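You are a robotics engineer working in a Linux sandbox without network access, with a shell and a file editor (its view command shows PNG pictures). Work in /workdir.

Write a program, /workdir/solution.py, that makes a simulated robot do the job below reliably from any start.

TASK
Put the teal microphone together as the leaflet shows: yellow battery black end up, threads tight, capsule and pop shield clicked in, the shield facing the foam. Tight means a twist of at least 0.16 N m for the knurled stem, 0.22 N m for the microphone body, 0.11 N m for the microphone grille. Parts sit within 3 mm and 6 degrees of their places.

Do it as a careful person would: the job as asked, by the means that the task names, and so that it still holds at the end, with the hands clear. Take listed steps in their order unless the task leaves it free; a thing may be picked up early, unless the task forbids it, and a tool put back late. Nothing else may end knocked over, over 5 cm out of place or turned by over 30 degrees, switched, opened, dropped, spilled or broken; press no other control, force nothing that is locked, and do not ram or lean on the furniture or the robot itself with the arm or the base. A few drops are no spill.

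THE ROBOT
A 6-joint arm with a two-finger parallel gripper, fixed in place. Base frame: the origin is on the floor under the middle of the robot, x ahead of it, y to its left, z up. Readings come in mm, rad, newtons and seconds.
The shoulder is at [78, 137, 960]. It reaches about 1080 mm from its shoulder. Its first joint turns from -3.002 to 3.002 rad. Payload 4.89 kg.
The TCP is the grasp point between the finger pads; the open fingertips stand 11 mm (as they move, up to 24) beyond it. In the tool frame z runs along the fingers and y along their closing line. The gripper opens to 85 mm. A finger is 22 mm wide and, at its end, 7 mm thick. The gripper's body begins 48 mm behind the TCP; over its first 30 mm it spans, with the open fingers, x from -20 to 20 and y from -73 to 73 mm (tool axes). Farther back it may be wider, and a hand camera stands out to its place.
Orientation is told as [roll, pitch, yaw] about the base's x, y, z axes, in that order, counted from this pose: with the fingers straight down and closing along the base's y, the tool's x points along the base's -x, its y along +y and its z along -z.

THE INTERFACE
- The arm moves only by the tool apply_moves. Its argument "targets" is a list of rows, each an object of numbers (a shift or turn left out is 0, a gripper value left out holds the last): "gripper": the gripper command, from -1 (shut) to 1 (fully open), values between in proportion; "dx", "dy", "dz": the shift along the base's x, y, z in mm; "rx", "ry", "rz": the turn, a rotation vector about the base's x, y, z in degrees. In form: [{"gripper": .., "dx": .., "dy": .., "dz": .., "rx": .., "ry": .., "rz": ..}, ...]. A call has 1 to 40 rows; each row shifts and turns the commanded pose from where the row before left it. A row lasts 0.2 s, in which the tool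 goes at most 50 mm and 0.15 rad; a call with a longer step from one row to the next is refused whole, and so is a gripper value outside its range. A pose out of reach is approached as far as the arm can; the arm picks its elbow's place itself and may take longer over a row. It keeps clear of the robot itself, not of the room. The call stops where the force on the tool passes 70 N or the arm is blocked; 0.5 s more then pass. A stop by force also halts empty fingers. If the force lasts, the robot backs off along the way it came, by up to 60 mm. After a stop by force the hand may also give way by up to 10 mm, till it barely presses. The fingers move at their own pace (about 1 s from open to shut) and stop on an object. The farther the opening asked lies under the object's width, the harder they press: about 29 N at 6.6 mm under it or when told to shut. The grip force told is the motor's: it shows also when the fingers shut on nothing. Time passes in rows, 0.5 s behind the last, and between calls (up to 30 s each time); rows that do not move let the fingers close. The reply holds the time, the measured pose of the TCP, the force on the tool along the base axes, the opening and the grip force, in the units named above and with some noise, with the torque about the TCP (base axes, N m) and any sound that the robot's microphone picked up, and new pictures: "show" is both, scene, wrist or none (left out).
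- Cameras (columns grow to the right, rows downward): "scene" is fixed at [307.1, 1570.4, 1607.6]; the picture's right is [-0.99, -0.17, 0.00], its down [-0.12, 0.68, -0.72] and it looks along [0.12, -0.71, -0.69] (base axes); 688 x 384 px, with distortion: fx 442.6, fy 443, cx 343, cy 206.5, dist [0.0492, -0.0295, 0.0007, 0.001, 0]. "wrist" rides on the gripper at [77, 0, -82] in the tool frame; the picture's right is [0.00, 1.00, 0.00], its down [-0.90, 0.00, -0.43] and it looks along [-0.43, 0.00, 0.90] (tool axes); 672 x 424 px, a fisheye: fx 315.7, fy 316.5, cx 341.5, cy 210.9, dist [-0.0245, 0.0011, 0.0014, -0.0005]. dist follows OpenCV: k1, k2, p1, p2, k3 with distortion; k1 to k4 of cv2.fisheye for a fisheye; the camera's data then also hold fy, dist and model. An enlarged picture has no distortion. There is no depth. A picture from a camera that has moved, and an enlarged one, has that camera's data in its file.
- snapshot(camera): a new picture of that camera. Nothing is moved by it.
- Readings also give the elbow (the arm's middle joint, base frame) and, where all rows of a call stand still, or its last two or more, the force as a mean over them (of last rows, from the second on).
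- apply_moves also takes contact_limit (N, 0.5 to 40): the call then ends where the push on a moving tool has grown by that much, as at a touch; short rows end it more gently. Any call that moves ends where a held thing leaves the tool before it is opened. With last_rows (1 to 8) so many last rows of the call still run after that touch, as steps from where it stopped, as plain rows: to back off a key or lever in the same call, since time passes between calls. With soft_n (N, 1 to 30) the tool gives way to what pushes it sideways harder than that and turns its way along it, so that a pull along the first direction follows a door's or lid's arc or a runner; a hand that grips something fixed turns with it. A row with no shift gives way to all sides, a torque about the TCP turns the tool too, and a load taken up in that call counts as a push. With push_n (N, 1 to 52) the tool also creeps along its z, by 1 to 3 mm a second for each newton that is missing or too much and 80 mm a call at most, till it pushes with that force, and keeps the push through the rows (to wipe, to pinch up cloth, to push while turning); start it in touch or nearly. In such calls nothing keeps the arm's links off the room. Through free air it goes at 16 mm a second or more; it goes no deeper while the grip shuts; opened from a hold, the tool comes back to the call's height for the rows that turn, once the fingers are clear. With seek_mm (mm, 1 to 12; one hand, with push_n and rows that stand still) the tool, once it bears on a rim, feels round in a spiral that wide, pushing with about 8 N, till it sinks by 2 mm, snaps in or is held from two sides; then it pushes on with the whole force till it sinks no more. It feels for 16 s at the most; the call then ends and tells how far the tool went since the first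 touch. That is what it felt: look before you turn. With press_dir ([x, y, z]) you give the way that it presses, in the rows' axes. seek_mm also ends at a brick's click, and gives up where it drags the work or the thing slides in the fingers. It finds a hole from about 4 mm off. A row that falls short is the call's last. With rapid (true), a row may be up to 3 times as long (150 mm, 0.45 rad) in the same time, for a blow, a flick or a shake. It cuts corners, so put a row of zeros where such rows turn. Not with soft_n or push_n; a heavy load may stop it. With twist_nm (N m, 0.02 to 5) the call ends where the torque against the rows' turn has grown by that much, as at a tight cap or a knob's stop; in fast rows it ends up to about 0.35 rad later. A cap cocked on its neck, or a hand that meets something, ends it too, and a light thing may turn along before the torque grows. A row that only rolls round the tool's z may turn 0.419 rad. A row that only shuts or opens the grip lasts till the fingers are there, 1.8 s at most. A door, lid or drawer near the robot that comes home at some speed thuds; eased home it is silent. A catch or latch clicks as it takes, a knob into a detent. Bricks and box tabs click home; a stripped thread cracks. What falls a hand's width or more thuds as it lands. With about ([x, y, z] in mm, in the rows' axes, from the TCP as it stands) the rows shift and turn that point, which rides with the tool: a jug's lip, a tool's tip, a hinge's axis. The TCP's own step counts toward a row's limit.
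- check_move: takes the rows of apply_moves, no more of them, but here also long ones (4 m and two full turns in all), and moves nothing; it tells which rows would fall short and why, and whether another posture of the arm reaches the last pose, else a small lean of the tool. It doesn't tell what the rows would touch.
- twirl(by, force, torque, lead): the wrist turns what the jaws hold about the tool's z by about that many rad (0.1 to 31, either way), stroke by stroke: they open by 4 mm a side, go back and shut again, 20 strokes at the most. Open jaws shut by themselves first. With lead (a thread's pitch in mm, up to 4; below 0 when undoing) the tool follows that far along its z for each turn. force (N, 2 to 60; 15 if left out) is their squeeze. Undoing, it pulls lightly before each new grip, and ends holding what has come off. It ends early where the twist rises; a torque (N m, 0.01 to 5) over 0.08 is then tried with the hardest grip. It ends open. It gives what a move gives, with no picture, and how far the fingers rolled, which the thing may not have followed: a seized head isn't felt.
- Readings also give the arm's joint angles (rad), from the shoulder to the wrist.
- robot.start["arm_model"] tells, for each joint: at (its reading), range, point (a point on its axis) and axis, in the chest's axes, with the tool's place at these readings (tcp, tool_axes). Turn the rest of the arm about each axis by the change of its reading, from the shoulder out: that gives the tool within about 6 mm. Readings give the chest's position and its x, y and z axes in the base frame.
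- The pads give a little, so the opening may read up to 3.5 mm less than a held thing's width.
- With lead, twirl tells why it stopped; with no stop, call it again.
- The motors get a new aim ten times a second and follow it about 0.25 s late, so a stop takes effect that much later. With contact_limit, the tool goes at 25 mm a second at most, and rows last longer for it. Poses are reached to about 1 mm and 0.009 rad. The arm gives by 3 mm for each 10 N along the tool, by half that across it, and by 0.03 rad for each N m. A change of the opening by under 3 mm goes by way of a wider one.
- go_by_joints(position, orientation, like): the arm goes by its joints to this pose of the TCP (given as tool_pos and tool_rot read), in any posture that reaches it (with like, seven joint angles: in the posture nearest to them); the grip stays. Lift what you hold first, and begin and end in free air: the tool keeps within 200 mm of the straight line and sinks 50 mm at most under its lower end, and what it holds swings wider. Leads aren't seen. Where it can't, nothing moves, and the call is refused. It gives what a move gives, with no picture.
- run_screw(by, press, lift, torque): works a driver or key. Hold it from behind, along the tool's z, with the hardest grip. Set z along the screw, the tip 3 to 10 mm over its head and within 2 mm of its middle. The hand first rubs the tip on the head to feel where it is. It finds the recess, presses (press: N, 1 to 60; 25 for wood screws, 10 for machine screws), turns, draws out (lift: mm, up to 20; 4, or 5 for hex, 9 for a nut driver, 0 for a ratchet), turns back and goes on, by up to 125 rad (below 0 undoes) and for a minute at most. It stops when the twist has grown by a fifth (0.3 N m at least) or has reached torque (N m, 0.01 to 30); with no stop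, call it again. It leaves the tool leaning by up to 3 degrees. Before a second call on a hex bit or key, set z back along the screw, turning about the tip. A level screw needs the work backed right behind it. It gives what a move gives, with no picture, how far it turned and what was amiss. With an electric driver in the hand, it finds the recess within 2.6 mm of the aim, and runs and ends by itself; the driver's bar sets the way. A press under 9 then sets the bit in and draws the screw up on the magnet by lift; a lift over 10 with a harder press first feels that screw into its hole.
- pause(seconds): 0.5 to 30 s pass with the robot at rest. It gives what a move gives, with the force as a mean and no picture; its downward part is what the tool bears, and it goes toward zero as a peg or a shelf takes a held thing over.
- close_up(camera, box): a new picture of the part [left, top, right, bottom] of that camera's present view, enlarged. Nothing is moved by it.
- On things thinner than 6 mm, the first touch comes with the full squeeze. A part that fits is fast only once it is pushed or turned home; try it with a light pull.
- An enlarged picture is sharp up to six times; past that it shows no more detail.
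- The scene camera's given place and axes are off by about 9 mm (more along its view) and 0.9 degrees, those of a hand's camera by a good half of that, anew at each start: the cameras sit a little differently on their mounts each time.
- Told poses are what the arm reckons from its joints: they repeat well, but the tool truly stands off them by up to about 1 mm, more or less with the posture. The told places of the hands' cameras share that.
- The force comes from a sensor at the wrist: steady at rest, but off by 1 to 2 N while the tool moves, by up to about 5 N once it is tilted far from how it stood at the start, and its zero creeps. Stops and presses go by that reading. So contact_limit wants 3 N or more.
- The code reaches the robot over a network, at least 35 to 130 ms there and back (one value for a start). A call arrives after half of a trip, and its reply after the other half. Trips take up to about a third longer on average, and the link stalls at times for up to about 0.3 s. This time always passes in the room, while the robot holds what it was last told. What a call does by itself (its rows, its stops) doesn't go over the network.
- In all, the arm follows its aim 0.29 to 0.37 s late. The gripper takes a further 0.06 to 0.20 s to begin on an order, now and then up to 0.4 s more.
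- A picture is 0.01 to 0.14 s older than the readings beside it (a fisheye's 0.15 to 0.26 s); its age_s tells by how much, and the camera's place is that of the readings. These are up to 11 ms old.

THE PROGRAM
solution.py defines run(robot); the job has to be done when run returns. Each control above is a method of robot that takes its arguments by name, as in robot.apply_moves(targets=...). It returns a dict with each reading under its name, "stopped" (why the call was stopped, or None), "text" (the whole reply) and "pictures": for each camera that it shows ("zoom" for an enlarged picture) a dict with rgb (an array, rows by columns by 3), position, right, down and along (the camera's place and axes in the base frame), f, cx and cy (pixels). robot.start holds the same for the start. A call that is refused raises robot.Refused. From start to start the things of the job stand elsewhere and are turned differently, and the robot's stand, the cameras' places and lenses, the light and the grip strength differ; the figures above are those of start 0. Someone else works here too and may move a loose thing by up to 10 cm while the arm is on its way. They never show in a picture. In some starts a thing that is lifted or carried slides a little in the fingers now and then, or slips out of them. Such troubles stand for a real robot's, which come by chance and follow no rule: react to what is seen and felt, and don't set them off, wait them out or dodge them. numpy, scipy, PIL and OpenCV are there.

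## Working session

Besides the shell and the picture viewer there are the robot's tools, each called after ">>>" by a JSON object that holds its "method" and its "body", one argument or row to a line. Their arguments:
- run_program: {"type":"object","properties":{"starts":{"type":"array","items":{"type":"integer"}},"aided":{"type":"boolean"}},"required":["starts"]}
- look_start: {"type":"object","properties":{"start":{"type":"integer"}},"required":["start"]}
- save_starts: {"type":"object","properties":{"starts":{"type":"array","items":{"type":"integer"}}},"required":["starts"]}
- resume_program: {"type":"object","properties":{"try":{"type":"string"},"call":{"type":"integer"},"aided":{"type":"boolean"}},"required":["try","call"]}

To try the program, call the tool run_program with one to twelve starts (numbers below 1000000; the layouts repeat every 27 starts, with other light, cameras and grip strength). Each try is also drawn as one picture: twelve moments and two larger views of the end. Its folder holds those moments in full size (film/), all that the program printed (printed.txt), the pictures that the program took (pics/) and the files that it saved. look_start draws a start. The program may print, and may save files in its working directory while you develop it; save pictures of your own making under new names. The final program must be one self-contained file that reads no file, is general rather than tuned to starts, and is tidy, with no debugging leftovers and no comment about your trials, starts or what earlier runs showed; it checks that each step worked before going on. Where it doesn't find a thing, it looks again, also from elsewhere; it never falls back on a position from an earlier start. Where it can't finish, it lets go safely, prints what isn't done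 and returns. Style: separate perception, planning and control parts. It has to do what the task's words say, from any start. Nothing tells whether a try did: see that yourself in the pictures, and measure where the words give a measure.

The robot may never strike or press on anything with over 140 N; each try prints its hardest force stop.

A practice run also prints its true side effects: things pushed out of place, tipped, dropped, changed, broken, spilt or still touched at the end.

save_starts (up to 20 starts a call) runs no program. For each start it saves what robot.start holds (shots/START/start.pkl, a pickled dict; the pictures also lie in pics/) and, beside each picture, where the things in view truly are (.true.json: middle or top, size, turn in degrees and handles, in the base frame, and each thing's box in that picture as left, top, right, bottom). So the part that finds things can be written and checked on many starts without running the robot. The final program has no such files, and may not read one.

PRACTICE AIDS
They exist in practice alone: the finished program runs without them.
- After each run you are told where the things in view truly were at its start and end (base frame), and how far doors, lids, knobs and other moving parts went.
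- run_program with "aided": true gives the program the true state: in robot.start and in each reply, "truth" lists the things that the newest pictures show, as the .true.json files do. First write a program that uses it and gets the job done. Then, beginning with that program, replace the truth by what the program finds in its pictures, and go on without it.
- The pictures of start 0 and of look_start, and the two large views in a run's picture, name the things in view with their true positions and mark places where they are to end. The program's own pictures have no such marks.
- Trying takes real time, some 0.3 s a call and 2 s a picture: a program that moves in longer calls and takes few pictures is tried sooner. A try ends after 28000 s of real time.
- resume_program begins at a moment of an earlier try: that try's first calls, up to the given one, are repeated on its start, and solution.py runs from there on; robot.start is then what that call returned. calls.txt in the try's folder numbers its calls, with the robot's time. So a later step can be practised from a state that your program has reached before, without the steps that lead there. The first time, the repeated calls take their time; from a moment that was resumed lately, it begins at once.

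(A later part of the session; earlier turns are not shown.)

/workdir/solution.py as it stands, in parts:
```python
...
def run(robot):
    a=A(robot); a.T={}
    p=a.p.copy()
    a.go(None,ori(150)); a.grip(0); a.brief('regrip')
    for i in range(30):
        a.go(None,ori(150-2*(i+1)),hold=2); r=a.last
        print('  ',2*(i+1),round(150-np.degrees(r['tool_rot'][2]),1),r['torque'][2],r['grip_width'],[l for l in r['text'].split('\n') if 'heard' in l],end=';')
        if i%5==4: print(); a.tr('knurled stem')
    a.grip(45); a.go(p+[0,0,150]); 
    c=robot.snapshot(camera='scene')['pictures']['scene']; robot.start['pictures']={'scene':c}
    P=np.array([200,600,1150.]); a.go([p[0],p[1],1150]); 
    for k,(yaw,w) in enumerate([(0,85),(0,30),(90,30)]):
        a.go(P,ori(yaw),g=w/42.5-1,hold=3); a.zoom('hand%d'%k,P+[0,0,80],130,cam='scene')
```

View /workdir/dev/m.png

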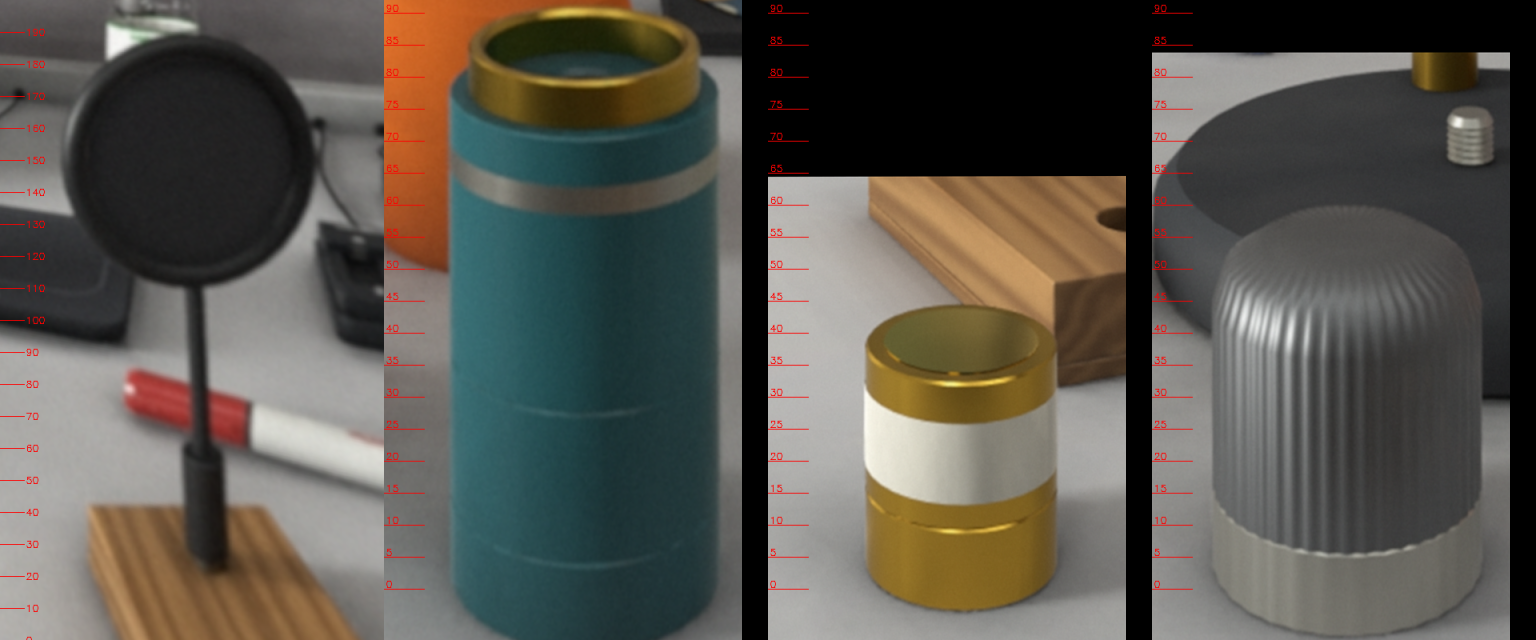

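```bash
cd /workdir; mkdir -p src; cat > src/10_base.py <<'E'
"""Assembles the teal microphone: stem, shock mount, body, battery, capsule, grille, foam, pop shield.

The file has five parts: shapes, perception, planning, control, and the job that ties them together.
Lengths are in mm, angles in radians, forces in N, and places in the robot's base frame.
"""
from dataclasses import dataclass, field, replace

import cv2
import numpy as np
from scipy.optimize import least_squares
from scipy.spatial.transform import Rotation

UP = np.array([0.0, 0.0, 1.0])
DEG = np.pi / 180


class Trouble(Exception):
    """A step did not work out."""


def unit(v):
    v = np.asarray(v, float)
    return v / (np.linalg.norm(v, axis=-1, keepdims=True) + 1e-12)


def turn(vector):
    return Rotation.from_rotvec(vector).as_matrix()


def heading(angle):
    return np.array([np.cos(angle), np.sin(angle), 0.0])


def bearing(v):
    return float(np.arctan2(v[1], v[0]))


def wrap(angle):
    return (angle + np.pi) % (2 * np.pi) - np.pi


def apart(a, b):
    """The distance between two places, seen from above."""
    return float(np.hypot(a[0] - b[0], a[1] - b[1]))


@dataclass(frozen=True)
class Pose:
    """A place p and axes R (as columns)."""
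    p: np.ndarray
    R: np.ndarray = field(default_factory=lambda: np.eye(3))

    def __matmul__(self, other):
        return Pose(self.p + self.R @ other.p, self.R @ other.R)

    def inverse(self):
        return Pose(-self.R.T @ self.p, self.R.T)

    def out(self, points):
        """From this pose's own axes to the base frame."""
        return np.asarray(points) @ self.R.T + self.p

    def into(self, points):
        return (np.asarray(points) - self.p) @ self.R

    def shifted(self, by):
        return Pose(self.p + by, self.R)

    def turned(self, vector, about):
        spin = turn(vector)
        return Pose(about + spin @ (self.p - about), spin @ self.R)

    @property
    def axis(self):
        return self.R[:, 2]

    @property
    def lean(self):
        """The angle between the z axis and the vertical."""
        return float(np.arccos(np.clip(self.R[2, 2], -1, 1)))


E
cat > dev/kin.py <<'E'
FINGERS_DOWN = np.diag([-1.0, 1.0, -1.0])
def tool_axes(yaw, tilt=0.0):
    return turn(UP * yaw) @ turn([0, -tilt, 0]) @ FINGERS_DOWN
class Reach:
    def __init__(self, start):
        model = start["arm_model"]
        chest = Pose(np.array(start["chest position"]), np.array(start["chest axes"]).T)
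        point, axis = chest.out(model["point"]), np.array(model["axis"]) @ chest.R.T
        across = axis[1]
        flat = lambda v: np.linalg.norm(v - across * (v @ across))
        tcp, tool_z = chest.out(model["tcp"]), chest.R @ np.array(model["tool_axes"])[2]
        self.base = point[0]
        self.length = flat(point[3] - point[1]) + flat(point[4] - point[3])
        self.offset = (point[5] - point[0]) @ across
        self.hand = (tcp - point[5]) @ tool_z
        self.wrist = np.linalg.norm(tcp - self.hand * tool_z - point[5])
    def solve(self, pose):
        centre = pose.p - self.hand * pose.axis
        v = centre - self.base
        swing = bearing(v) - np.arcsin(min(1.0, self.offset / np.hypot(v[0], v[1])))
        across = heading(swing + np.pi / 2)
        ahead = unit(np.cross(pose.axis, across))
        joint = centre - self.wrist * ahead
        spare = self.length - np.linalg.norm(joint - self.offset * across - self.base)
        roll = np.arctan2(pose.R[:, 1] @ ahead, -pose.R[:, 0] @ ahead)
        return spare, roll, centre, joint, across
E
cat src/10_base.py dev/kin.py > /tmp/k.py; cat >> /tmp/k.py <<'E'
import pickle,json
for i in range(14):
    s=pickle.load(open(f'shots/{i}/start.pkl','rb')); r=Reach(s)
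    P=Pose(np.array(s['tool_pos']),Rotation.from_euler('xyz',s['tool_rot']).as_matrix()@FINGERS_DOWN)
    o=r.solve(P)
    T={t['name']:t for t in json.load(open(f'shots/{i}/pics/000_scene.true.json'))['things']}
    f=T['round microphone foot']
    print(i,np.round([r.length,r.offset,r.hand,r.wrist,o[0],o[1],s['joint angles'][6]],2),'foot',round(apart(f['centre'],r.base)),'socket rel',round(np.degrees(wrap(f['yaw']*DEG-bearing(np.array(f['centre'])-r.base)))),'far',max(round(apart(t['centre'],r.base)) for t in T.values()))
for yaw,t in[(45,0),(90,0),(45,20)]: print(r.solve(Pose(np.array([518.4,564.9,1050]),tool_axes(yaw*DEG,t*DEG)))[:2])
E
python3 /tmp/k.py
```

```text
0 [ 8.1694e+02  1.3396e+02  2.4211e+02  1.0002e+02  2.4453e+02 -1.3000e-01
 -1.3000e-01] foot 737 socket rel -105 far 891
1 [817.   134.05 242.01  99.96 323.67   1.1    1.1 ] foot 731 socket rel 142 far 823
2 [817.08 133.94 242.11 100.02 241.13   1.38   1.38] foot 764 socket rel 94 far 885
3 [ 8.1695e+02  1.3398e+02  2.4211e+02  9.9950e+01  3.0381e+02 -2.0000e-01
 -2.0000e-01] foot 825 socket rel 173 far 894
4 [8.1706e+02 1.3398e+02 2.4208e+02 1.0002e+02 2.9833e+02 1.3000e-01
 1.3000e-01] foot 853 socket rel -20 far 914
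5 [8.1696e+02 1.3404e+02 2.4205e+02 1.0000e+02 2.9904e+02 1.4000e-01
 1.4000e-01] foot 750 socket rel 9 far 852
6 [816.96 134.01 241.97  99.93 305.34   1.03   1.03] foot 834 socket rel -21 far 894
7 [8.1688e+02 1.3402e+02 2.4201e+02 1.0001e+02 3.7541e+02 4.7000e-01
 4.8000e-01] foot 727 socket rel -9 far 799
8 [816.93 133.94 241.99  99.95 243.75   1.05   1.04] foot 740 socket rel -101 far 851
9 [8.1707e+02 1.3395e+02 2.4203e+02 1.0001e+02 3.2727e+02 2.0000e-02
 2.0000e-02] foot 805 socket rel -11 far 846
10 [8.1694e+02 1.3404e+02 2.4211e+02 9.9980e+01 2.0308e+02 2.9000e-01
 2.9000e-01] foot 694 socket rel 176 far 906
11 [8.1697e+02 1.3399e+02 2.4199e+02 1.0002e+02 3.2540e+02 4.7000e-01
 4.7000e-01] foot 915 socket rel 167 far 927
12 [817.03 134.   242.06 100.04 201.83   1.25   1.25] foot 789 socket rel 85 far 868
13 [8.1694e+02 1.3402e+02 2.4212e+02 9.9990e+01 3.1080e+02 1.2000e-01
 1.2000e-01] foot 796 socket rel -106 far 947
(np.float64(117.74406858099962), np.float64(-0.08126170211413722))
(np.float64(117.74406858099962), np.float64(-0.8666598655115851))
(np.float64(209.4243452025995), np.float64(-0.08638306460556225))
```

```bash
cd /workdir; cat > src/20_shapes.py <<'E'
# ======================================================================== shapes

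class Lathe:
    """A solid of revolution, set in its part at `frame`.

    Its outline runs from the middle of the underside outward and up, in rows of radius, height and the
    colour of the stretch that begins there.
    """
    CELL = 0.25

    def __init__(self, outline, frame=Pose(np.zeros(3))):
        self.frame = frame
        self.corners = np.array([row[:2] for row in outline], float)
        self.colours = np.array([row[2] for row in outline[:-1]])
        self.runs = np.diff(self.corners, axis=0)
        self.normals = unit(self.runs)[:, ::-1] * [1, -1]
        self.radius = self.corners[:, 0].max()
        self.low, self.high = self.corners[:, 1].min(), self.corners[:, 1].max()
        half = (self.corners - [0, self.low]) / self.CELL + 2
        section = np.zeros((int(half[:, 1].max()) + 4, int(half[:, 0].max()) + 4), np.uint8)
        cv2.fillPoly(section, [np.int32(np.round(np.where(self.corners * [1, 0] + [0, 1] == 0, 0, half)))], 1)
        self.section = cv2.erode(section, np.ones((3, 3), np.uint8)) > 0

    def holds(self, points):
        rows = (points[..., 2] - self.low) / self.CELL + 2.5
        cols = np.hypot(points[..., 0], points[..., 1]) / self.CELL + 2.5
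        height, width = self.section.shape
        return self.section[np.clip(rows, 0, height - 1).astype(int), np.minimum(cols, width - 1).astype(int)]

    def skin(self, gap):
        """Points about `gap` apart all over the surface, with their normals and colours."""
        points, normals, colours = [], [], []
        for corner, run, normal, colour in zip(self.corners, self.runs, self.normals, self.colours):
            count = max(1, round(np.linalg.norm(run) / gap))
            for r, z in corner + np.outer((np.arange(count) + 0.5) / count, run):
                area = 2 * np.pi * r * np.linalg.norm(run) / count
                ring = headings(np.linspace(0, 2 * np.pi, max(3, round(area / gap ** 2)), endpoint=False) + z)
                points.append(ring * r + UP * z)
                normals.append(ring * normal[0] + UP * normal[1])
                colours += [colour] * len(ring)
        return self.frame.out(np.vstack(points)), np.vstack(normals) @ self.frame.R.T, np.array(colours)

    def edges(self, eye, gap):
        """Points and tangents of the contours, creases and colour borders that face the eye."""
        eye = self.frame.into(eye)
        points, tangents = [], []
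        for i in range(1, len(self.runs)):
            r, z = self.corners[i]
            ring = headings(np.linspace(0, 2 * np.pi, max(12, round(2 * np.pi * r / gap)), endpoint=False))
            before, after = (n[0] * (ring @ eye - r) + n[1] * (eye[2] - z) > 0 for n in self.normals[i - 1:i + 1])
            marked = self.colours[i - 1] != self.colours[i] or self.normals[i - 1] @ self.normals[i] < 0.5
            ring = ring[before | after if marked else before ^ after]
            points.append(ring * r + UP * z)
            tangents.append(np.cross(UP, ring))
        for corner, run, normal in zip(self.corners, self.runs, self.normals):
            cosine = (normal @ corner - normal[1] * eye[2]) / (normal[0] * np.hypot(eye[0], eye[1]) + 1e-9)
            count = round(np.linalg.norm(run) / gap)
            if abs(cosine) < 1 and count:
                line = corner + np.outer((np.arange(count) + 0.5) / count, run)
                for side in headings(bearing(eye) + np.arccos(cosine) * np.array([-1, 1])):
                    points.append(np.outer(line[:, 0], side) + np.outer(line[:, 1], UP))
                    tangents.append(np.tile(unit(side * run[0] + UP * run[1]), (count, 1)))
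        return self.frame.out(np.vstack(points)), np.vstack(tangents) @ self.frame.R.T


@dataclass(eq=False)
class Part:
    """A part of the microphone. Its own origin is the middle of its underside and z points up."""
    name: str
    solids: tuple
    width: float = 0.0      # where the fingers take it
    tips: float = 0.0       # how far above its underside the fingertips end
    seat: float = 0.0       # height of its underside over the desk once it is mounted
    thread: float = 0.0     # how far it screws down
    twist: float = 0.0      # N m that count as tight

    def __post_init__(self):
        self.cloud = self.skin(5.0)[0]
        outer = self.skin(1.0)[0]
        self.height = round(outer[:, 2].max(), 1)
        self.radius = np.hypot(outer[:, 0], outer[:, 1]).max()

    def skin(self, gap):
        return [np.concatenate(group) for group in zip(*(solid.skin(gap) for solid in self.solids))]

    def hides(self, points, eye):
        """Which of the points this part hides from the eye; all in the part's own axes."""
        reach = np.hypot(self.height, 2 * self.radius)
        rays = unit(eye - points)
        middle = np.maximum(np.einsum("ij,ij->i", UP * self.height / 2 - points, rays), 0)
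        steps = np.maximum(middle - reach / 2, 0.6)[:, None] + reach * np.linspace(0, 1, 60) ** 1.5
        samples = points[:, None] + rays[:, None] * steps[..., None]
        return np.any([solid.holds(solid.frame.into(samples)).any(axis=1) for solid in self.solids], axis=0)


SOCKET_RADIUS, SOCKET_TOP = 52.0, 36.0
DISC_RADIUS, DISC_HEIGHT = 40.0, 141.0

FOOT = Part("foot", (Lathe([(0, 0, "black"), (68, 0, "black"), (68, 15, "black"), (63, 20, "black"), (5, 20, "steel"),
                            (5, 29, "steel"), (4, 30, "steel"), (0, 30, "")]),))
SOCKET = Part("socket", (Lathe([(0, 0, "gold"), (8.3, 0, "gold"), (8.3, 16, "gold"), (3.8, 16, "black"),
                                (3.8, 2, "black"), (0, 2, "")]),), seat=20)
STEM = Part("knurled stem", (Lathe([(0, 0, "steel"), (12.4, 0, "steel"), (12.4, 40, "steel"), (5, 40, "steel"),
                                    (5, 53, "steel"), (4, 54, "steel"), (0, 54, "")]),),
            width=25, tips=14, seat=20, thread=4.5, twist=0.16)
MOUNT = Part("shock mount", (Lathe([(5.8, 0, "black"), (29, 0, "black"), (29, 8, "red"), (29, 12, "black"),
                                    (29, 14.5, "red"), (29, 18.5, "black"), (29, 22, "black"), (25, 22, "black"),
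                                    (23, 20, "black"), (23, 4, "black"), (5.8, 4, "")]),),
             width=58, tips=4, seat=60)
BODY = Part("body", (Lathe([(0, 0, "teal"), (21, 0, "teal"), (21, 62, "steel"), (21, 66, "teal"), (21, 75, "teal"),
                            (18, 75, "gold"), (18, 82, "gold"), (15.5, 82, "gold"), (15.5, 75, "teal"),
                            (7.8, 75, "black"), (7.8, 30, "black"), (0, 30, "")]),),
            width=42, tips=38, seat=64, thread=4.5, twist=0.22)
BATTERY = Part("battery", (Lathe([(0, 0, "gold"), (7.1, 0, "gold"), (7.1, 37, "black"), (7.1, 49, "black"),
                                  (2.8, 49, "steel"), (2.8, 50, "steel"), (0, 50, "")]),),
               width=14, tips=30, seat=94)
CAPSULE = Part("capsule", (Lathe([(0, 0, "gold"), (15, 0, "gold"), (15, 15, "white"), (15, 27, "gold"),
                                  (15, 34, "gold"), (0, 34, "")]),),
               width=30, tips=12, seat=139)
GRILLE = Part("grille", (Lathe([(0, 0, "steel"), (21, 0, "steel"), (21, 9, "grey"), (21, 40, "grey"), (19.5, 45, "grey"),
                                (15, 48.5, "grey"), (8, 50, "grey"), (0, 50, "")]),),
              width=42, tips=14, seat=139, thread=3.0, twist=0.11)
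FOAM = Part("foam cover", (Lathe([(0, 0, "orange"), (29, 0, "orange"), (29, 47, "orange"), (25.5, 55, "orange"),
                                  (14, 57.5, "orange"), (0, 58, "")]),),
            width=58, tips=22, seat=141)
SHIELD = Part("pop shield", (Lathe([(0, 0, "black"), (3.5, 0, "black"), (3.5, 14, "black"), (6.5, 14, "black"),
                                    (6.5, 50, "black"), (3, 50, "black"), (3, 102, "black"), (0, 102, "")]),
                             Lathe([(0, -1.5, "black"), (32, -1.5, "black"), (33, -3.8, "black"), (35.5, -5, "black"),
                                    (38.5, -3.8, "black"), (40, -1.5, "black"), (40, 1.5, "black"), (38.5, 3.8, "black"),
                                    (35.5, 5, "black"), (33, 3.8, "black"), (32, 1.5, "black"), (0, 1.5, "")],
                                   Pose(UP * DISC_HEIGHT, turn([0, np.pi / 2, 0])))),
              width=10, tips=160, seat=22)
ORDER = (STEM, MOUNT, BODY, BATTERY, CAPSULE, GRILLE, FOAM, SHIELD)

FINGERS_DOWN = np.diag([-1.0, 1.0, -1.0])
MAX_OPENING = 85.0


def tool_axes(yaw, tilt=0.0):
    """Fingers down, then tilted about their closing line away from the camera's side, then turned by yaw."""
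    return turn(UP * yaw) @ turn([0, -tilt, 0]) @ FINGERS_DOWN


def fingertip(opening):
    """How far the fingertips stand beyond the TCP."""
    return min(24.0, np.sqrt(57.1 ** 2 - (opening / 2 - 4.9) ** 2) - 32)


def hand_boxes(opening):
    """Boxes (low corner, high corner) in tool axes that cover the hand; the first two are the fingers."""
    tip, half = fingertip(opening), opening / 2
    sided = [((-11, half, tip - 38), (11, half + 14, tip)),
             ((-20, half, -50), (20, half + 20, tip - 33)),
             ((-16, half, -60), (16, half + 31, tip - 40))]
    boxes = [box for low, high in sided
             for box in ((low, high), ((low[0], -high[1], low[2]), (high[0], -low[1], high[2])))]
    knuckle = 66 + 7 * opening / MAX_OPENING
    boxes += [((-20, -knuckle, -100), (20, knuckle, -48)),
              ((-40, -42, -300), (40, 42, -80)),
              ((-57, -20, -118), (-35, 20, -72)),
              ((35, -15, -120), (102, 15, -68))]
    return np.array(boxes, float)


E
python3 - <<'E'
s=open('/workdir/src/10_base.py').read()
s=s.replace('''def bearing(v)''','''def headings(angles):
    return np.stack([np.cos(angles), np.sin(angles), np.zeros_like(angles)], axis=-1)


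def bearing(v)''')
open('/workdir/src/10_base.py','w').write(s)
E
cat > src/40_plan.py <<'E'
# ======================================================================== planning

class Reach:
    """Where the arm can go, worked out from the model that the robot gives of itself."""
    SPARE, ROLL = 10.0, 2.9

    def __init__(self, start):
        model = start["arm_model"]
        chest = Pose(np.array(start["chest position"]), np.array(start["chest axes"]).T)
        point, across = chest.out(model["point"]), chest.R @ model["axis"][1]
        tcp, tool_z = chest.out(model["tcp"]), chest.R @ model["tool_axes"][2]
        self.base = point[0]
        self.length = sum(np.linalg.norm(np.cross(point[b] - point[a], across)) for a, b in ((1, 3), (3, 4)))
        self.offset = (point[5] - point[0]) @ across
        self.hand = (tcp - point[5]) @ tool_z
        self.wrist = np.linalg.norm(tcp - self.hand * tool_z - point[5])

    def solve(self, pose):
        """The length that the arm has to spare, the first and last joints' angles, and the wrist's joints."""
        centre = pose.p - self.hand * pose.axis
        swing = bearing(centre - self.base) - np.arcsin(min(1.0, self.offset / apart(centre, self.base)))
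        across = heading(swing + np.pi / 2)
        ahead = unit(np.cross(pose.axis, across))
        bend = centre - self.wrist * ahead
        forearm_end = bend - self.offset * across
        spare = self.length - np.linalg.norm(forearm_end - self.base)
        roll = np.arctan2(pose.R[:, 1] @ ahead, -pose.R[:, 0] @ ahead)
        return spare, swing, roll, np.array([centre, bend, forearm_end])

    def reaches(self, pose):
        spare, _, roll, _ = self.solve(pose)
        return spare > self.SPARE and abs(roll) < self.ROLL

    def yaw(self, pose):
        """The tool's yaw, counted on as the last joint winds."""
        _, swing, roll, _ = self.solve(pose)
        return swing - roll + wrap(bearing(pose.R[:, 1]) - np.pi / 2 - swing + roll)

    def outward(self, point):
        return bearing(point - self.base)

    def between(self, a, b):
        """Poses along the straight way from a to b that never wind the last joint past its end."""
        yaws = self.yaw(a), self.yaw(b)
        first, last = (turn(-UP * yaw) @ pose.R for yaw, pose in zip(yaws, (a, b)))
        tip = Rotation.from_matrix(last @ first.T).as_rotvec()
        angle = abs(yaws[1] - yaws[0]) + np.linalg.norm(tip)
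        count = int(max(np.linalg.norm(b.p - a.p) / 35, angle / 0.14)) + 1
        return [Pose(a.p + t * (b.p - a.p), turn(UP * (yaws[0] + t * (yaws[1] - yaws[0]))) @ turn(t * tip) @ first)
                for t in np.arange(1, count + 1) / count]


def box_distance(boxes, points):
    """The least distance between any of the boxes and any of the points."""
    outside = np.maximum(np.maximum(boxes[:, None, 0] - points, points - boxes[:, None, 1]), 0)
    return float(np.sqrt((outside ** 2).sum(axis=2).min())) if len(points) else np.inf


class Space:
    """The free space over the desk, given points on everything that stands there."""
    AMPLE, WRIST_RADIUS = 40.0, 65.0

    def __init__(self, reach, desk, points):
        self.reach, self.desk, self.points = reach, desk, points

    def clearance(self, pose, opening, load=None):
        """The room around the hand and its load (a part and its pose in tool axes); below 0 if out of reach."""
        if not self.reach.reaches(pose):
            return -1.0
        boxes = hand_boxes(opening)
        rise = pose.p[2] + np.minimum(boxes[2:, 0] * pose.R[2], boxes[2:, 1] * pose.R[2]).sum(axis=1) - self.desk
        local = pose.into(self.points)
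        local = local[(np.abs(local[:, :2]) < 150).all(axis=1) & (local[:, 2] < 70)]
        room = [self.AMPLE, rise.min(), box_distance(boxes, local)]
        high = self.points[self.points[:, 2] > self.desk + 100]
        if len(high):
            joints = self.reach.solve(pose)[3]
            room.append(np.linalg.norm(high[:, None] - joints, axis=2).min() - self.WRIST_RADIUS)
        if load:
            part, held = load
            local = (pose @ held).into(self.points)
            aside = np.hypot(local[:, 0], local[:, 1]) - part.radius
            beyond = np.abs(local[:, 2] - part.height / 2) - part.height / 2
            room.append(np.hypot(np.maximum(aside, 0), np.maximum(beyond, 0)).min(initial=np.inf))
        return max(0.0, min(room))

    def shaft(self, pose, opening, rise):
        """The least room on the way straight up from a pose."""
        return min(self.clearance(pose.shifted(UP * z), opening) for z in np.linspace(0, rise, int(rise / 30) + 2))

    def route(self, start, goal, opening, load=None):
        """A way up, across and down with room all along: the lowest one, drawn in toward the arm if need be."""
        ends = [self.clearance(pose, opening, load) for pose in (start, goal)]
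        wanted = min(25.0, 0.8 * min(ends))
        best, most = None, -1.0
        for inward in (0, 60, 130, 220):
            for z in max(start.p[2], goal.p[2]) + np.array([0, 30, 60, 100, 150, 200, 270]):
                corners = [Pose(np.r_[end.p[:2], z] - inward * heading(self.reach.outward(end.p)), end.R)
                           for end in (start, goal)]
                stops = [start, *corners, goal]
                way = [pose for a, b in zip(stops, stops[1:]) if np.abs(a.p - b.p).max() + np.abs(a.R - b.R).max() > 1e-4
                       for pose in self.reach.between(a, b)]
                room = self.AMPLE
                for pose in way[:-1]:
                    room = min(room, self.clearance(pose, opening, load))
                    if room <= most:
                        break
                if room >= max(wanted, 3.0):
                    return way
                if room > most:
                    best, most = way, room
        if most < 3.0:
            raise Trouble("there is no free way for the hand")
        return best


def grip_pose(part, place, yaw, tilt):
    """The tool's pose that takes an upright part at this place."""
    axes = tool_axes(yaw, tilt)
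    lowest = 11 * abs(np.sin(tilt)) + 12 * np.cos(tilt)
    pad = place.out(UP * (part.tips + lowest))
    return Pose(pad - axes[:, 2] * (fingertip(part.width) - 12), axes)


E
cat > src/50_ctrl.py <<'E'
# ======================================================================== control

class Arm:
    """Moves the robot and keeps its latest readings."""

    def __init__(self, robot):
        self.robot = robot
        self.read(robot.start)
        self.aim = self.pose
        self.mount = self.pose.inverse() @ told_camera(robot.start["pictures"]["wrist"])

    def read(self, reply):
        self.pose = Pose(np.array(reply["tool_pos"]),
                         Rotation.from_euler("xyz", reply["tool_rot"]).as_matrix() @ FINGERS_DOWN)
        self.force, self.torque = np.array(reply["contact_force"]), np.array(reply["torque"])
        self.opening, self.squeeze = reply["grip_width"], reply["finger_force"]
        self.stopped, self.text = reply["stopped"], reply["text"]
        self.heard = " ".join(line for line in self.text.splitlines() if line.startswith("heard"))

    def follow(self, way, opening=None, rest=0, **limits):
        """Runs through the poses, one row each. Tells whether it got to the end."""
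        rows = []
        for before, after in zip([self.aim, *way], way):
            step = np.r_[after.p - before.p, Rotation.from_matrix(after.R @ before.R.T).as_rotvec(degrees=True)]
            rows.append(dict(zip(("dx", "dy", "dz", "rx", "ry", "rz"), step.tolist())))
        rows += [{"dx": 0.0} for _ in range(max(rest, not rows))]
        if opening is not None:
            rows[0]["gripper"] = float(np.clip(2 * opening / MAX_OPENING - 1, -1, 1))
        for first in range(0, len(rows), 40):
            self.read(self.robot.apply_moves(targets=rows[first:first + 40], **limits))
            if self.stopped or "push_n" in limits:
                self.aim = self.pose
                return False
        self.aim = way[-1] if way else self.aim
        return True

    def go(self, goal, pace=35.0, **options):
        """A short straight move of `pace` mm a row."""
        start = self.aim
        spin = Rotation.from_matrix(goal.R @ start.R.T).as_rotvec()
        count = int(max(np.linalg.norm(goal.p - start.p) / pace, np.linalg.norm(spin) / 0.12)) + 1
        return self.follow([Pose(start.p + t * (goal.p - start.p), turn(t * spin) @ start.R)
                            for t in np.arange(1, count + 1) / count], **options)

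    def set_opening(self, opening):
        self.follow([], opening=opening)

    def snapshot(self, camera="wrist"):
        return self.robot.snapshot(camera=camera)["pictures"][camera]

    def close_up(self, box, camera="wrist"):
        return self.robot.close_up(camera=camera, box=[int(round(v)) for v in box])["pictures"]["zoom"]


E
cat > dev/collect.py <<'E'
import pickle
def told_camera(pic): return Pose(np.array(pic['position']),np.array([pic['right'],pic['down'],pic['along']]).T)
NAMES={'round microphone foot':FOOT,'knurled stem':STEM,'shock mount':MOUNT,'microphone body':BODY,'yellow battery':BATTERY,'microphone capsule':CAPSULE,'microphone grille':GRILLE,'foam cover':FOAM,'pop shield':SHIELD}
class Spy:
    def __init__(s,robot): s.r=robot; s.start=robot.start; s.T={}; s.note(robot.start); s.Refused=robot.Refused
    def note(s,r):
        s.last=r
        for t in r.get('truth') or []: s.T[t['name']]=t
        return r
    def __getattr__(s,k): return lambda **kw: s.note(getattr(s.r,k)(**kw))
def run(robot):
    robot=Spy(robot); arm=Arm(robot); reach=Reach(robot.start); D=[]
    inv={v:k for k,v in NAMES.items()}
    def place(part):
        t=robot.T[inv[part]]; return Pose(np.array(t['centre'])-UP*t['size'][2]/2,turn(UP*t['yaw']*DEG))
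    def space(skip=None):
        pts=[place(p).out(p.cloud) for p in inv if p is not skip and inv[p] in robot.T]
        for n,t in robot.T.items():
            if n in('microphone leaflet','wooden parts holder'):
                g=np.stack(np.meshgrid(*[np.linspace(-v/2,v/2,int(v/15)+2) for v in t['size']]),-1).reshape(-1,3)
                if 'leaf' in n: g=g[np.abs(g[:,0])>t['size'][0]/2-30] if t['size'][0]>t['size'][1] else g[np.abs(g[:,1])>t['size'][1]/2-30]
                pts.append(Pose(np.array(t['centre']),turn(UP*t['yaw']*DEG)).out(g))
        return Space(reach,760,np.vstack(pts))
    def keep(tag,pic): D.append(dict(tag=tag,pic=pic,tool=(arm.pose.p,arm.pose.R),w=arm.opening,truth=dict(robot.T))); return pic
    w0=robot.start['pictures']['wrist']
    def zoom(tag,X,half):
        d=(arm.pose@arm.mount).into(X); r=np.hypot(*d[:2]); th=np.arctan2(r,d[2]); u=np.array([w0['cx'],w0['cy']])+w0['f']*th*d[:2]/r
        h=min(200,half*w0['f']/np.linalg.norm(d)); u=np.clip(u,h,[672-h,424-h])
        keep(tag,arm.close_up([u[0]-h,u[1]-h,u[0]+h,u[1]+h]))
    def travel(goal,w,load=None,skip=None):
        if not arm.follow(space(skip).route(arm.aim,goal,w,load),opening=None if load else w,rest=1): print('STOP',arm.stopped,arm.heard)
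    def view(X,dist,yaw,tilt,off=0):
        R=tool_axes(yaw,tilt)
        for back in range(0,300,15):
            P=Pose(X+UP*dist-(back+off)*heading(reach.outward(X))-R@arm.mount.p,R)
            if reach.reaches(P): return P
    keep('scene',robot.start['pictures']['scene'])
    f=place(FOOT).p; az=reach.outward(f)
    arm.go(Pose(np.r_[arm.aim.p[:2],1130],arm.aim.R))
    for s in(-230,0,230):
        X=reach.base*[1,1,0]+760*UP+heading(az)*min(apart(f,reach.base),800)+heading(az+np.pi/2)*s
        for k,(off,side) in enumerate(((70,0),(30,40))):
            travel(view(X+side*heading(az+np.pi/2),430,az,-10*DEG,off),85); keep('survey',arm.snapshot())
    print('leaflet',robot.T.get('microphone leaflet'))
    for dist,yaw,tilt,off in((330,0,0,0),(260,-90,0,0),(330,-160,0,0),(260,0,25,170),(240,90,0,0),(240,0,-15,0)):
        f=place(FOOT).p
        P=view(f,dist,az+yaw*DEG,tilt*DEG,off)
        if space().clearance(P,85)<15: print('skip view',yaw); continue
        travel(P,85); zoom('calib',f+UP*20,85)
    def tr(part,tag):
        t=robot.T[inv[part]]; seen=any(x['name']==inv[part] for x in robot.last.get('truth') or [])
        print('  ',tag,robot.last.get('clock',''),'in tool',arm.pose.into(t['centre']).round(1),'tilt',t['tilt'],'w',arm.opening,arm.squeeze,'' if seen else 'UNSEEN',arm.heard,arm.stopped or '')
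    for part in ORDER:
        w=min(85,part.width+18)
        for attempt in range(3):
            P0=place(part); sp=space(part); rise=part.height+25-part.tips; c=[]
            for tilt in((20,30) if part is SHIELD else(0,15,30)):
                for yaw in(bearing(P0.R[:,0])+np.array([.5,-.5])*np.pi if part is SHIELD else az+np.arange(-160,161,10)*DEG):
                    G=grip_pose(part,P0,yaw,tilt*DEG); room=sp.shaft(G,w,rise+60)
                    c.append((min(room,20)-abs(wrap(yaw-az))-tilt/10,room,tilt,round(wrap(yaw-az)/DEG),G))
            _,room,tilt,yaw,G=max(c,key=lambda x:x[0]); print(part.name,'room %.0f'%room,'tilt',tilt,'yaw',yaw)
            if room<3: break
            travel(G.shifted(UP*(rise+60)),w); zoom('hover '+part.name,P0.out(UP*part.height/2),max(part.radius,part.height/2)+22); keep('wide',arm.snapshot())
            if apart(place(part).p,P0.p)>2: print('  MOVED far',P0.p,place(part).p); continue
            arm.go(G.shifted(UP*rise),rest=1); zoom('near '+part.name,P0.out(UP*part.height/2),max(part.radius,part.height/2)+15)
            if apart(place(part).p,P0.p)>2: print('  MOVED near',P0.p,place(part).p); continue
            break
        if room<3: continue
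        arm.go(G,contact_limit=6); arm.set_opening(0); zoom('grip '+part.name,P0.out(UP*part.height/2),max(part.radius,part.height/2)+12); tr(part,'grip')
        if arm.opening<5: arm.set_opening(w); arm.go(G.shifted(UP*(rise+60))); continue
        held=G.inverse()@P0
        arm.go(G.shifted(UP*50)); arm.snapshot(); tr(part,'lift')
        F=place(FOOT).p+UP*(part.seat+40)+(heading(az)*-52 if part is SHIELD else 0)
        over=Pose(F+G.p-P0.p,G.R)
        while not reach.reaches(over): over=over.shifted(-20*heading(az))
        try:
            travel(over,part.width,(part,held),part); zoom('held '+part.name,(arm.pose@held).out(UP*part.height/2),max(part.radius,part.height/2)+12); tr(part,'over'); keep('wide',arm.snapshot())
            if arm.opening>5:
                travel(G.shifted(UP*50),part.width,(part,held),part); arm.snapshot(); tr(part,'back')
                arm.go(G.shifted(UP*12)); arm.go(G.shifted(-UP*2),contact_limit=4); arm.set_opening(w); arm.go(G.shifted(UP*rise)); 
            keep('after',arm.snapshot()); t=robot.T[inv[part]]; print('   end',t['centre'],t['tilt'])
        except Trouble as e: print(e); arm.go(G.shifted(-UP*2),contact_limit=4); arm.set_opening(w); arm.go(G.shifted(UP*rise))
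    pickle.dump((D,robot.start),open('data.pkl','wb'))
E
cat src/10_base.py src/20_shapes.py src/40_plan.py src/50_ctrl.py dev/collect.py > solution.py; python3 -c "
import solution as s
for p in s.ORDER: print(p.name,p.height,p.radius,len(p.cloud))"
```

```text
knurled stem 54.0 12.400000000000002 184
shock mount 22.0 29.000000000000004 460
body 82.0 21.000000000000004 653
battery 50.0 7.1000000000000005 102
capsule 34.0 15.000000000000002 185
grille 50.0 21.000000000000004 346
foam cover 58.0 29.000000000000004 591
pop shield 181.0 40.01200741470034 612
```

>>> {"method": "run_program", "body": {
  "starts": [1,11],
  "aided": true
}}

```text
start 1: the program ran to its end; ended at 237 s after 186 calls; force stops 0; side effects: none; picture: runs/008_start1/film.png
truly, at the start (base frame, mm): round microphone foot middle [458.0, 613.0, 778.0], turned -161.0 degrees; shock mount middle [513.0, 410.0, 771.0], turned -128.0 degrees; yellow battery middle [695.0, 424.0, 785.0], turned -156.0 degrees; foam cover middle [298.0, 788.0, 789.0], turned -51.0 degrees; knurled stem middle [219.0, 721.0, 787.0], turned -63.0 degrees; microphone body middle [273.0, 687.0, 801.0], turned -76.0 degrees; microphone capsule middle [672.0, 545.0, 777.0], turned 100.0 degrees; microphone grille middle [373.0, 718.0, 785.0], turned -41.0 degrees; pop shield middle [625.0, 480.0, 855.0], turned 52.0 degrees
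truly, at the end (base frame, mm): round microphone foot middle [458.0, 613.0, 778.0], turned -161.0 degrees; shock mount middle [512.0, 410.0, 771.0], turned -128.0 degrees; yellow battery middle [695.0, 424.0, 785.0], turned -156.0 degrees; foam cover middle [298.0, 787.0, 789.0], turned -51.0 degrees; knurled stem middle [218.0, 720.0, 787.0], turned -63.0 degrees; microphone body middle [318.0, 641.0, 801.0], turned -90.0 degrees; microphone capsule middle [671.0, 545.0, 777.0], turned 99.0 degrees; microphone grille middle [371.0, 718.0, 785.0], turned -42.0 degrees; pop shield middle [625.0, 480.0, 855.0], turned 52.0 degrees; wooden parts holder middle [607.0, 463.0, 770.0], turned -38.0 degrees; marker pen middle [718.0, 576.0, 769.0], turned -37.0 degrees; usb stick middle [608.0, 693.0, 764.0], turned -25.0 degrees; battery charger middle [785.0, 728.0, 773.0], turned -45.0 degrees; gamepad charging plate middle [926.0, 544.0, 766.0], turned -45.0 degrees; white rechargeable battery middle [693.0, 783.0, 770.0], turned -36.0 degrees; white rechargeable battery middle [676.0, 818.0, 770.0], turned -59.0 degrees
truly, parts that move: racing game case lid turns from 0 (shut) to 115 (open) degrees: 115 at the start, 115 to 115 on the way, 115 at the end; puzzle game case lid turns from 0 (shut) to 115 (open) degrees: 108 at the start, 108 to 108 on the way, 108 at the end
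leaflet {'name': 'microphone leaflet', 'centre': [102.0, 964.0, 893.0], 'size': [420.0, 193.0, 265.0], 'yaw': -45.0, 'tilt': 0, 'foot_top_z': [760.0, 1025.0]}
knurled stem room 8 tilt 15 yaw 80
   grip  in tool [-0.2  0.4 13.4] tilt 0 w 24.8 28.0   
   lift  in tool [-0.2  0.4 12.8] tilt 0 w 24.8 27.9   
   over  in tool [-0.   0.1 12.8] tilt 0 w 24.8 27.7   
   back  in tool [-0.1  0.4 13.7] tilt 0 w 24.8 28.0   
   end [218.0, 720.0, 787.0] 0
shock mount room 33 tilt 0 yaw 0
   grip  in tool [-0.2  0.1 12.6] tilt 0 w 57.5 27.5   
   lift  in tool [-0.   0.8 12.5] tilt 0 w 57.5 27.8   
   over  in tool [ 0.2  0.9 12.4] tilt 0 w 57.5 27.8   
   back  in tool [-0.   1.1 12.5] tilt 0 w 57.5 27.3   
   end [512.0, 410.0, 771.0] 0
body room 40 tilt 0 yaw 0
   grip  in tool [-0.3  1.3 19.5] tilt 0 w 42.1 27.4   
   lift  in tool [-0.   1.1 19.8] tilt 0 w 42.1 27.9   
   over  in tool [-0.5  0.5 19.3] tilt 0 w 42.1 27.3   
   back  in tool [-0.4  1.3 19.4] tilt 0 w 42.1 27.5   
   end [318.0, 641.0, 801.0] 0
battery room 21 tilt 30 yaw 40
   grip  in tool [10.4  0.1 30.3] tilt 0 w 14.0 28.4   
   lift  in tool [ 9.9 -0.  29.5] tilt 0 w 14.0 27.7   
   over  in tool [10.   1.1 30.3] tilt 0 w 14.0 27.6   
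   back  in tool [ 9.8  0.9 29.6] tilt 0 w 14.0 28.1   
   end [695.0, 424.0, 785.0] 0
capsule room 23 tilt 15 yaw -150
   grip  in tool [ 3.  -0.9 21.1] tilt 0 w 29.7 27.8   
   lift  in tool [ 3.3 -0.8 21.5] tilt 0 w 29.7 27.9   
   over  in tool [ 3.  -0.5 21.4] tilt 0 w 29.7 27.5   
   back  in tool [ 3.5 -1.1 20.8] tilt 0 w 29.7 27.7   
   end [671.0, 545.0, 777.0] 0
grille room 26 tilt 0 yaw 30
   grip  in tool [ 0.4  1.2 11.8] tilt 0 w 41.6 27.6   
   lift  in tool [-0.1  1.  11.4] tilt 0 w 41.6 27.8   
   over  in tool [-0.6  1.2 11.8] tilt 0 w 41.6 27.4   
   back  in tool [ 0.   0.8 11.7] tilt 0 w 41.6 27.5   
   end [371.0, 718.0, 785.0] 0
foam cover room 18 tilt 15 yaw 80
   grip  in tool [ 3.3  0.7 15. ] tilt 1 w 57.5 27.4   
   lift  in tool [ 3.1  0.6 14.6] tilt 0 w 57.5 27.4   
   over  in tool [ 2.2 -0.  15.1] tilt 0 w 57.5 27.5   
   back  in tool [ 2.7  0.6 14.8] tilt 0 w 57.5 27.6   
   end [298.0, 787.0, 789.0] 0
pop shield room 40 tilt 20 yaw 85
   grip  in tool [29.  -0.2 91.6] tilt 2 w 8.1 27.8   
   lift  in tool [29.1 -0.2 91.7] tilt 2 w 8.1 27.9   
   over  in tool [28.7  0.4 92.4] tilt 2 w 8.1 27.5   
   back  in tool [29.3 -0.4 92.5] tilt 2 w 8.1 27.3   
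   end [625.0, 480.0, 855.0] 3

start 11: the program ran to its end; ended at 235 s after 190 calls; force stops 0; side effects: none; picture: runs/008_start11/film.png
truly, at the start (base frame, mm): round microphone foot middle [519.0, 791.0, 778.0], turned -133.0 degrees; shock mount middle [650.0, 709.0, 771.0], turned -49.0 degrees; yellow battery middle [645.0, 633.0, 785.0], turned -173.0 degrees; foam cover middle [384.0, 868.0, 789.0], turned 33.0 degrees; knurled stem middle [610.0, 501.0, 787.0], turned -113.0 degrees; microphone body middle [539.0, 623.0, 801.0], turned 118.0 degrees; microphone capsule middle [617.0, 564.0, 777.0], turned 53.0 degrees; microphone grille middle [428.0, 703.0, 785.0], turned -32.0 degrees; pop shield middle [733.0, 551.0, 855.0], turned 50.0 degrees
truly, at the end (base frame, mm): round microphone foot middle [519.0, 791.0, 778.0], turned -133.0 degrees; shock mount middle [746.0, 688.0, 771.0], turned -46.0 degrees; yellow battery middle [645.0, 633.0, 785.0], turned -173.0 degrees; foam cover middle [386.0, 871.0, 789.0], turned 24.0 degrees; knurled stem middle [611.0, 501.0, 787.0], turned -112.0 degrees; microphone body middle [539.0, 624.0, 801.0], turned 118.0 degrees; microphone capsule middle [617.0, 564.0, 777.0], turned 58.0 degrees; microphone grille middle [428.0, 702.0, 785.0], turned -32.0 degrees; pop shield middle [733.0, 551.0, 855.0], turned 50.0 degrees; wooden parts holder middle [714.0, 534.0, 770.0], turned -40.0 degrees; marker pen middle [788.0, 718.0, 769.0], turned -37.0 degrees; usb stick middle [679.0, 834.0, 764.0], turned -25.0 degrees; gamepad charging plate middle [997.0, 686.0, 766.0], turned -45.0 degrees; mug middle [1068.0, 460.0, 807.0], turned -75.0 degrees; battery charger middle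 [856.0, 870.0, 773.0], turned -45.0 degrees; white rechargeable battery middle [763.0, 925.0, 770.0], turned -36.0 degrees
truly, parts that move: racing game case lid turns from 0 (shut) to 115 (open) degrees: 115 at the start, 115 to 115 on the way, 115 at the end
eaflet', 'centre': [187.0, 1094.0, 893.0], 'size': [420.0, 193.0, 265.0], 'yaw': -44.0, 'tilt': 0, 'foot_top_z': [760.0, 1025.0]}
knurled stem room 26 tilt 0 yaw 0
   grip  in tool [ 1.5  0.2 11.2] tilt 0 w 24.8 26.6   
   lift  in tool [ 2.2 -0.3 10.7] tilt 0 w 24.8 26.2   
   over  in tool [ 1.3  0.3 11.7] tilt 0 w 24.8 26.9   
   back  in tool [ 1.9  0.4 11.5] tilt 0 w 24.8 27.0   
   end [611.0, 501.0, 787.0] 0
shock mount room 27 tilt 15 yaw 10
  MOVED near [650. 709. 760.] [745. 687. 760.]
shock mount room 17 tilt 30 yaw -60
   grip  in tool [ 4.  0. 15.] tilt 0 w 56.8 26.4   
   lift  in tool [ 4.1 -0.1 15.2] tilt 0 w 56.8 26.4   
   over  in tool [ 3.5 -0.2 14.9] tilt 1 w 56.4 24.9   
   back  in tool [ 3.5 -0.7 15.7] tilt 1 w 56.4 24.9   
   end [746.0, 688.0, 771.0] 0
body room 40 tilt 0 yaw 0
   grip  in tool [ 0.8 -0.5 19.4] tilt 0 w 41.9 26.7   
   lift  in tool [ 1.   0.1 19.1] tilt 0 w 41.9 26.7   
   over  in tool [ 0.2 -0.4 18.9] tilt 0 w 41.9 26.4   
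   back  in tool [ 0.6 -0.6 19. ] tilt 0 w 41.9 26.3   
   end [539.0, 624.0, 801.0] 0
battery room 23 tilt 0 yaw 20
   grip  in tool [-0.2  0.1 29.2] tilt 1 w 13.9 27.1   
   lift  in tool [-0.3  0.2 28.6] tilt 1 w 13.9 26.8   
   over  in tool [-0.3  0.3 29.1] tilt 1 w 13.9 26.6   
   back  in tool [-0.3  0.2 28.6] tilt 1 w 13.9 26.5   
   end [645.0, 633.0, 785.0] 0
capsule room 20 tilt 15 yaw 10
   grip  in tool [ 2.1 -0.6 21.2] tilt 0 w 29.7 26.5   
   lift  in tool [ 2.7 -0.2 23. ] tilt 0 w 29.7 26.5   
   over  in tool [ 3.2 -0.7 25.2] tilt 0 w 29.0 27.2   
   back  in tool [ 3.2 -0.3 25.8] tilt 0 w 29.0 26.9   
   end [617.0, 564.0, 777.0] 0
grille room 40 tilt 0 yaw 0
   grip  in tool [ 0.5  0.2 12.2] tilt 0 w 41.9 26.4   
   lift  in tool [ 0.2  0.1 12.2] tilt 0 w 41.9 27.0   
   over  in tool [ 0.1 -0.5 12.3] tilt 0 w 41.9 25.8   
   back  in tool [ 1.1 -0.  11.8] tilt 0 w 41.9 26.3   
   end [428.0, 702.0, 785.0] 0
foam cover room 21 tilt 15 yaw 10
   grip  in tool [ 1.6 -0.3 15.3] tilt 0 w 57.8 26.5   
   lift  in tool [ 1.7 -0.3 14.5] tilt 0 w 57.8 26.6   
   over  in tool [-1.1 -0.3 16.3] tilt 0 w 56.4 26.8   
   back  in tool [-1.6 -0.4 16.4] tilt 1 w 56.4 27.3   
   end [386.0, 871.0, 789.0] 0
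pop shield room 40 tilt 30 yaw -100
   grip  in tool [43.6 -1.  86. ] tilt 2 w 7.9 26.9   
   lift  in tool [43.2 -0.7 87. ] tilt 2 w 7.9 27.0   
   over  in tool [45.4 -0.6 91.5] tilt 2 w 7.9 26.7   
   back  in tool [45.9 -0.6 91.6] tilt 2 w 7.9 27.5   
   end [733.0, 551.0, 855.0] 2
```

```bash
cd /workdir; ls -la --time-style=full-iso runs/008_start1/data.pkl runs/008_start11/data.pkl runs/008_start1/solution.py runs/008_start11/solution.py| cut -c24-; df -h /workdir | tail -1
python3 - <<'E'
s=open('dev/collect.py').read()
s=s.replace("""        print('  ',tag,robot.last.get('clock',''),'in tool',arm.pose.into(t['centre']).round(1),'tilt',t['tilt'],'w',arm.opening,arm.squeeze,'' if seen else 'UNSEEN',arm.heard,arm.stopped or '')""",
"""        v=arm.pose.into(t['centre'])
        if tag=='grip': robot.v0=v; robot.t0=t['tilt']
        elif np.linalg.norm(v-robot.v0)>2 or abs(t['tilt']-robot.t0)>1 or arm.heard or arm.stopped: print('  ',tag,'slid',(v-robot.v0).round(1),'tilt',t['tilt'],'w',arm.opening,arm.squeeze,'' if seen else 'UNSEEN',arm.heard,arm.stopped or '',t['centre'])""")
s=s.replace("print('   end',t['centre'],t['tilt'])","(t['tilt']>4 or apart(t['centre'],P0.p)>6) and print('   end',t['centre'],t['tilt'])")
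s=s.replace("    print('leaflet',robot.T.get('microphone leaflet'))\n","")
s=s.replace("print(part.name,'room %.0f'%room,'tilt',tilt,'yaw',yaw)","print(part.name,'%.0f'%room,tilt,yaw,end='; ')")
s=s.replace("print('STOP',arm.stopped,arm.heard)","print('STOP',arm.stopped,arm.heard,arm.pose.p,arm.opening)")
open('dev/collect.py','w').write(s)
E
cat src/10_base.py src/20_shapes.py src/40_plan.py src/50_ctrl.py dev/collect.py > solution.py
```

```text
t 78990734 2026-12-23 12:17:15.132973879 +0000 runs/008_start1/data.pkl
t    26584 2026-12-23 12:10:06.730488114 +0000 runs/008_start1/solution.py
t 82551156 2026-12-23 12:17:12.796973820 +0000 runs/008_start11/data.pkl
t    26584 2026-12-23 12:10:05.607799561 +0000 runs/008_start11/solution.py
/dev/vda        252G  1.7G   80G   3% /
```

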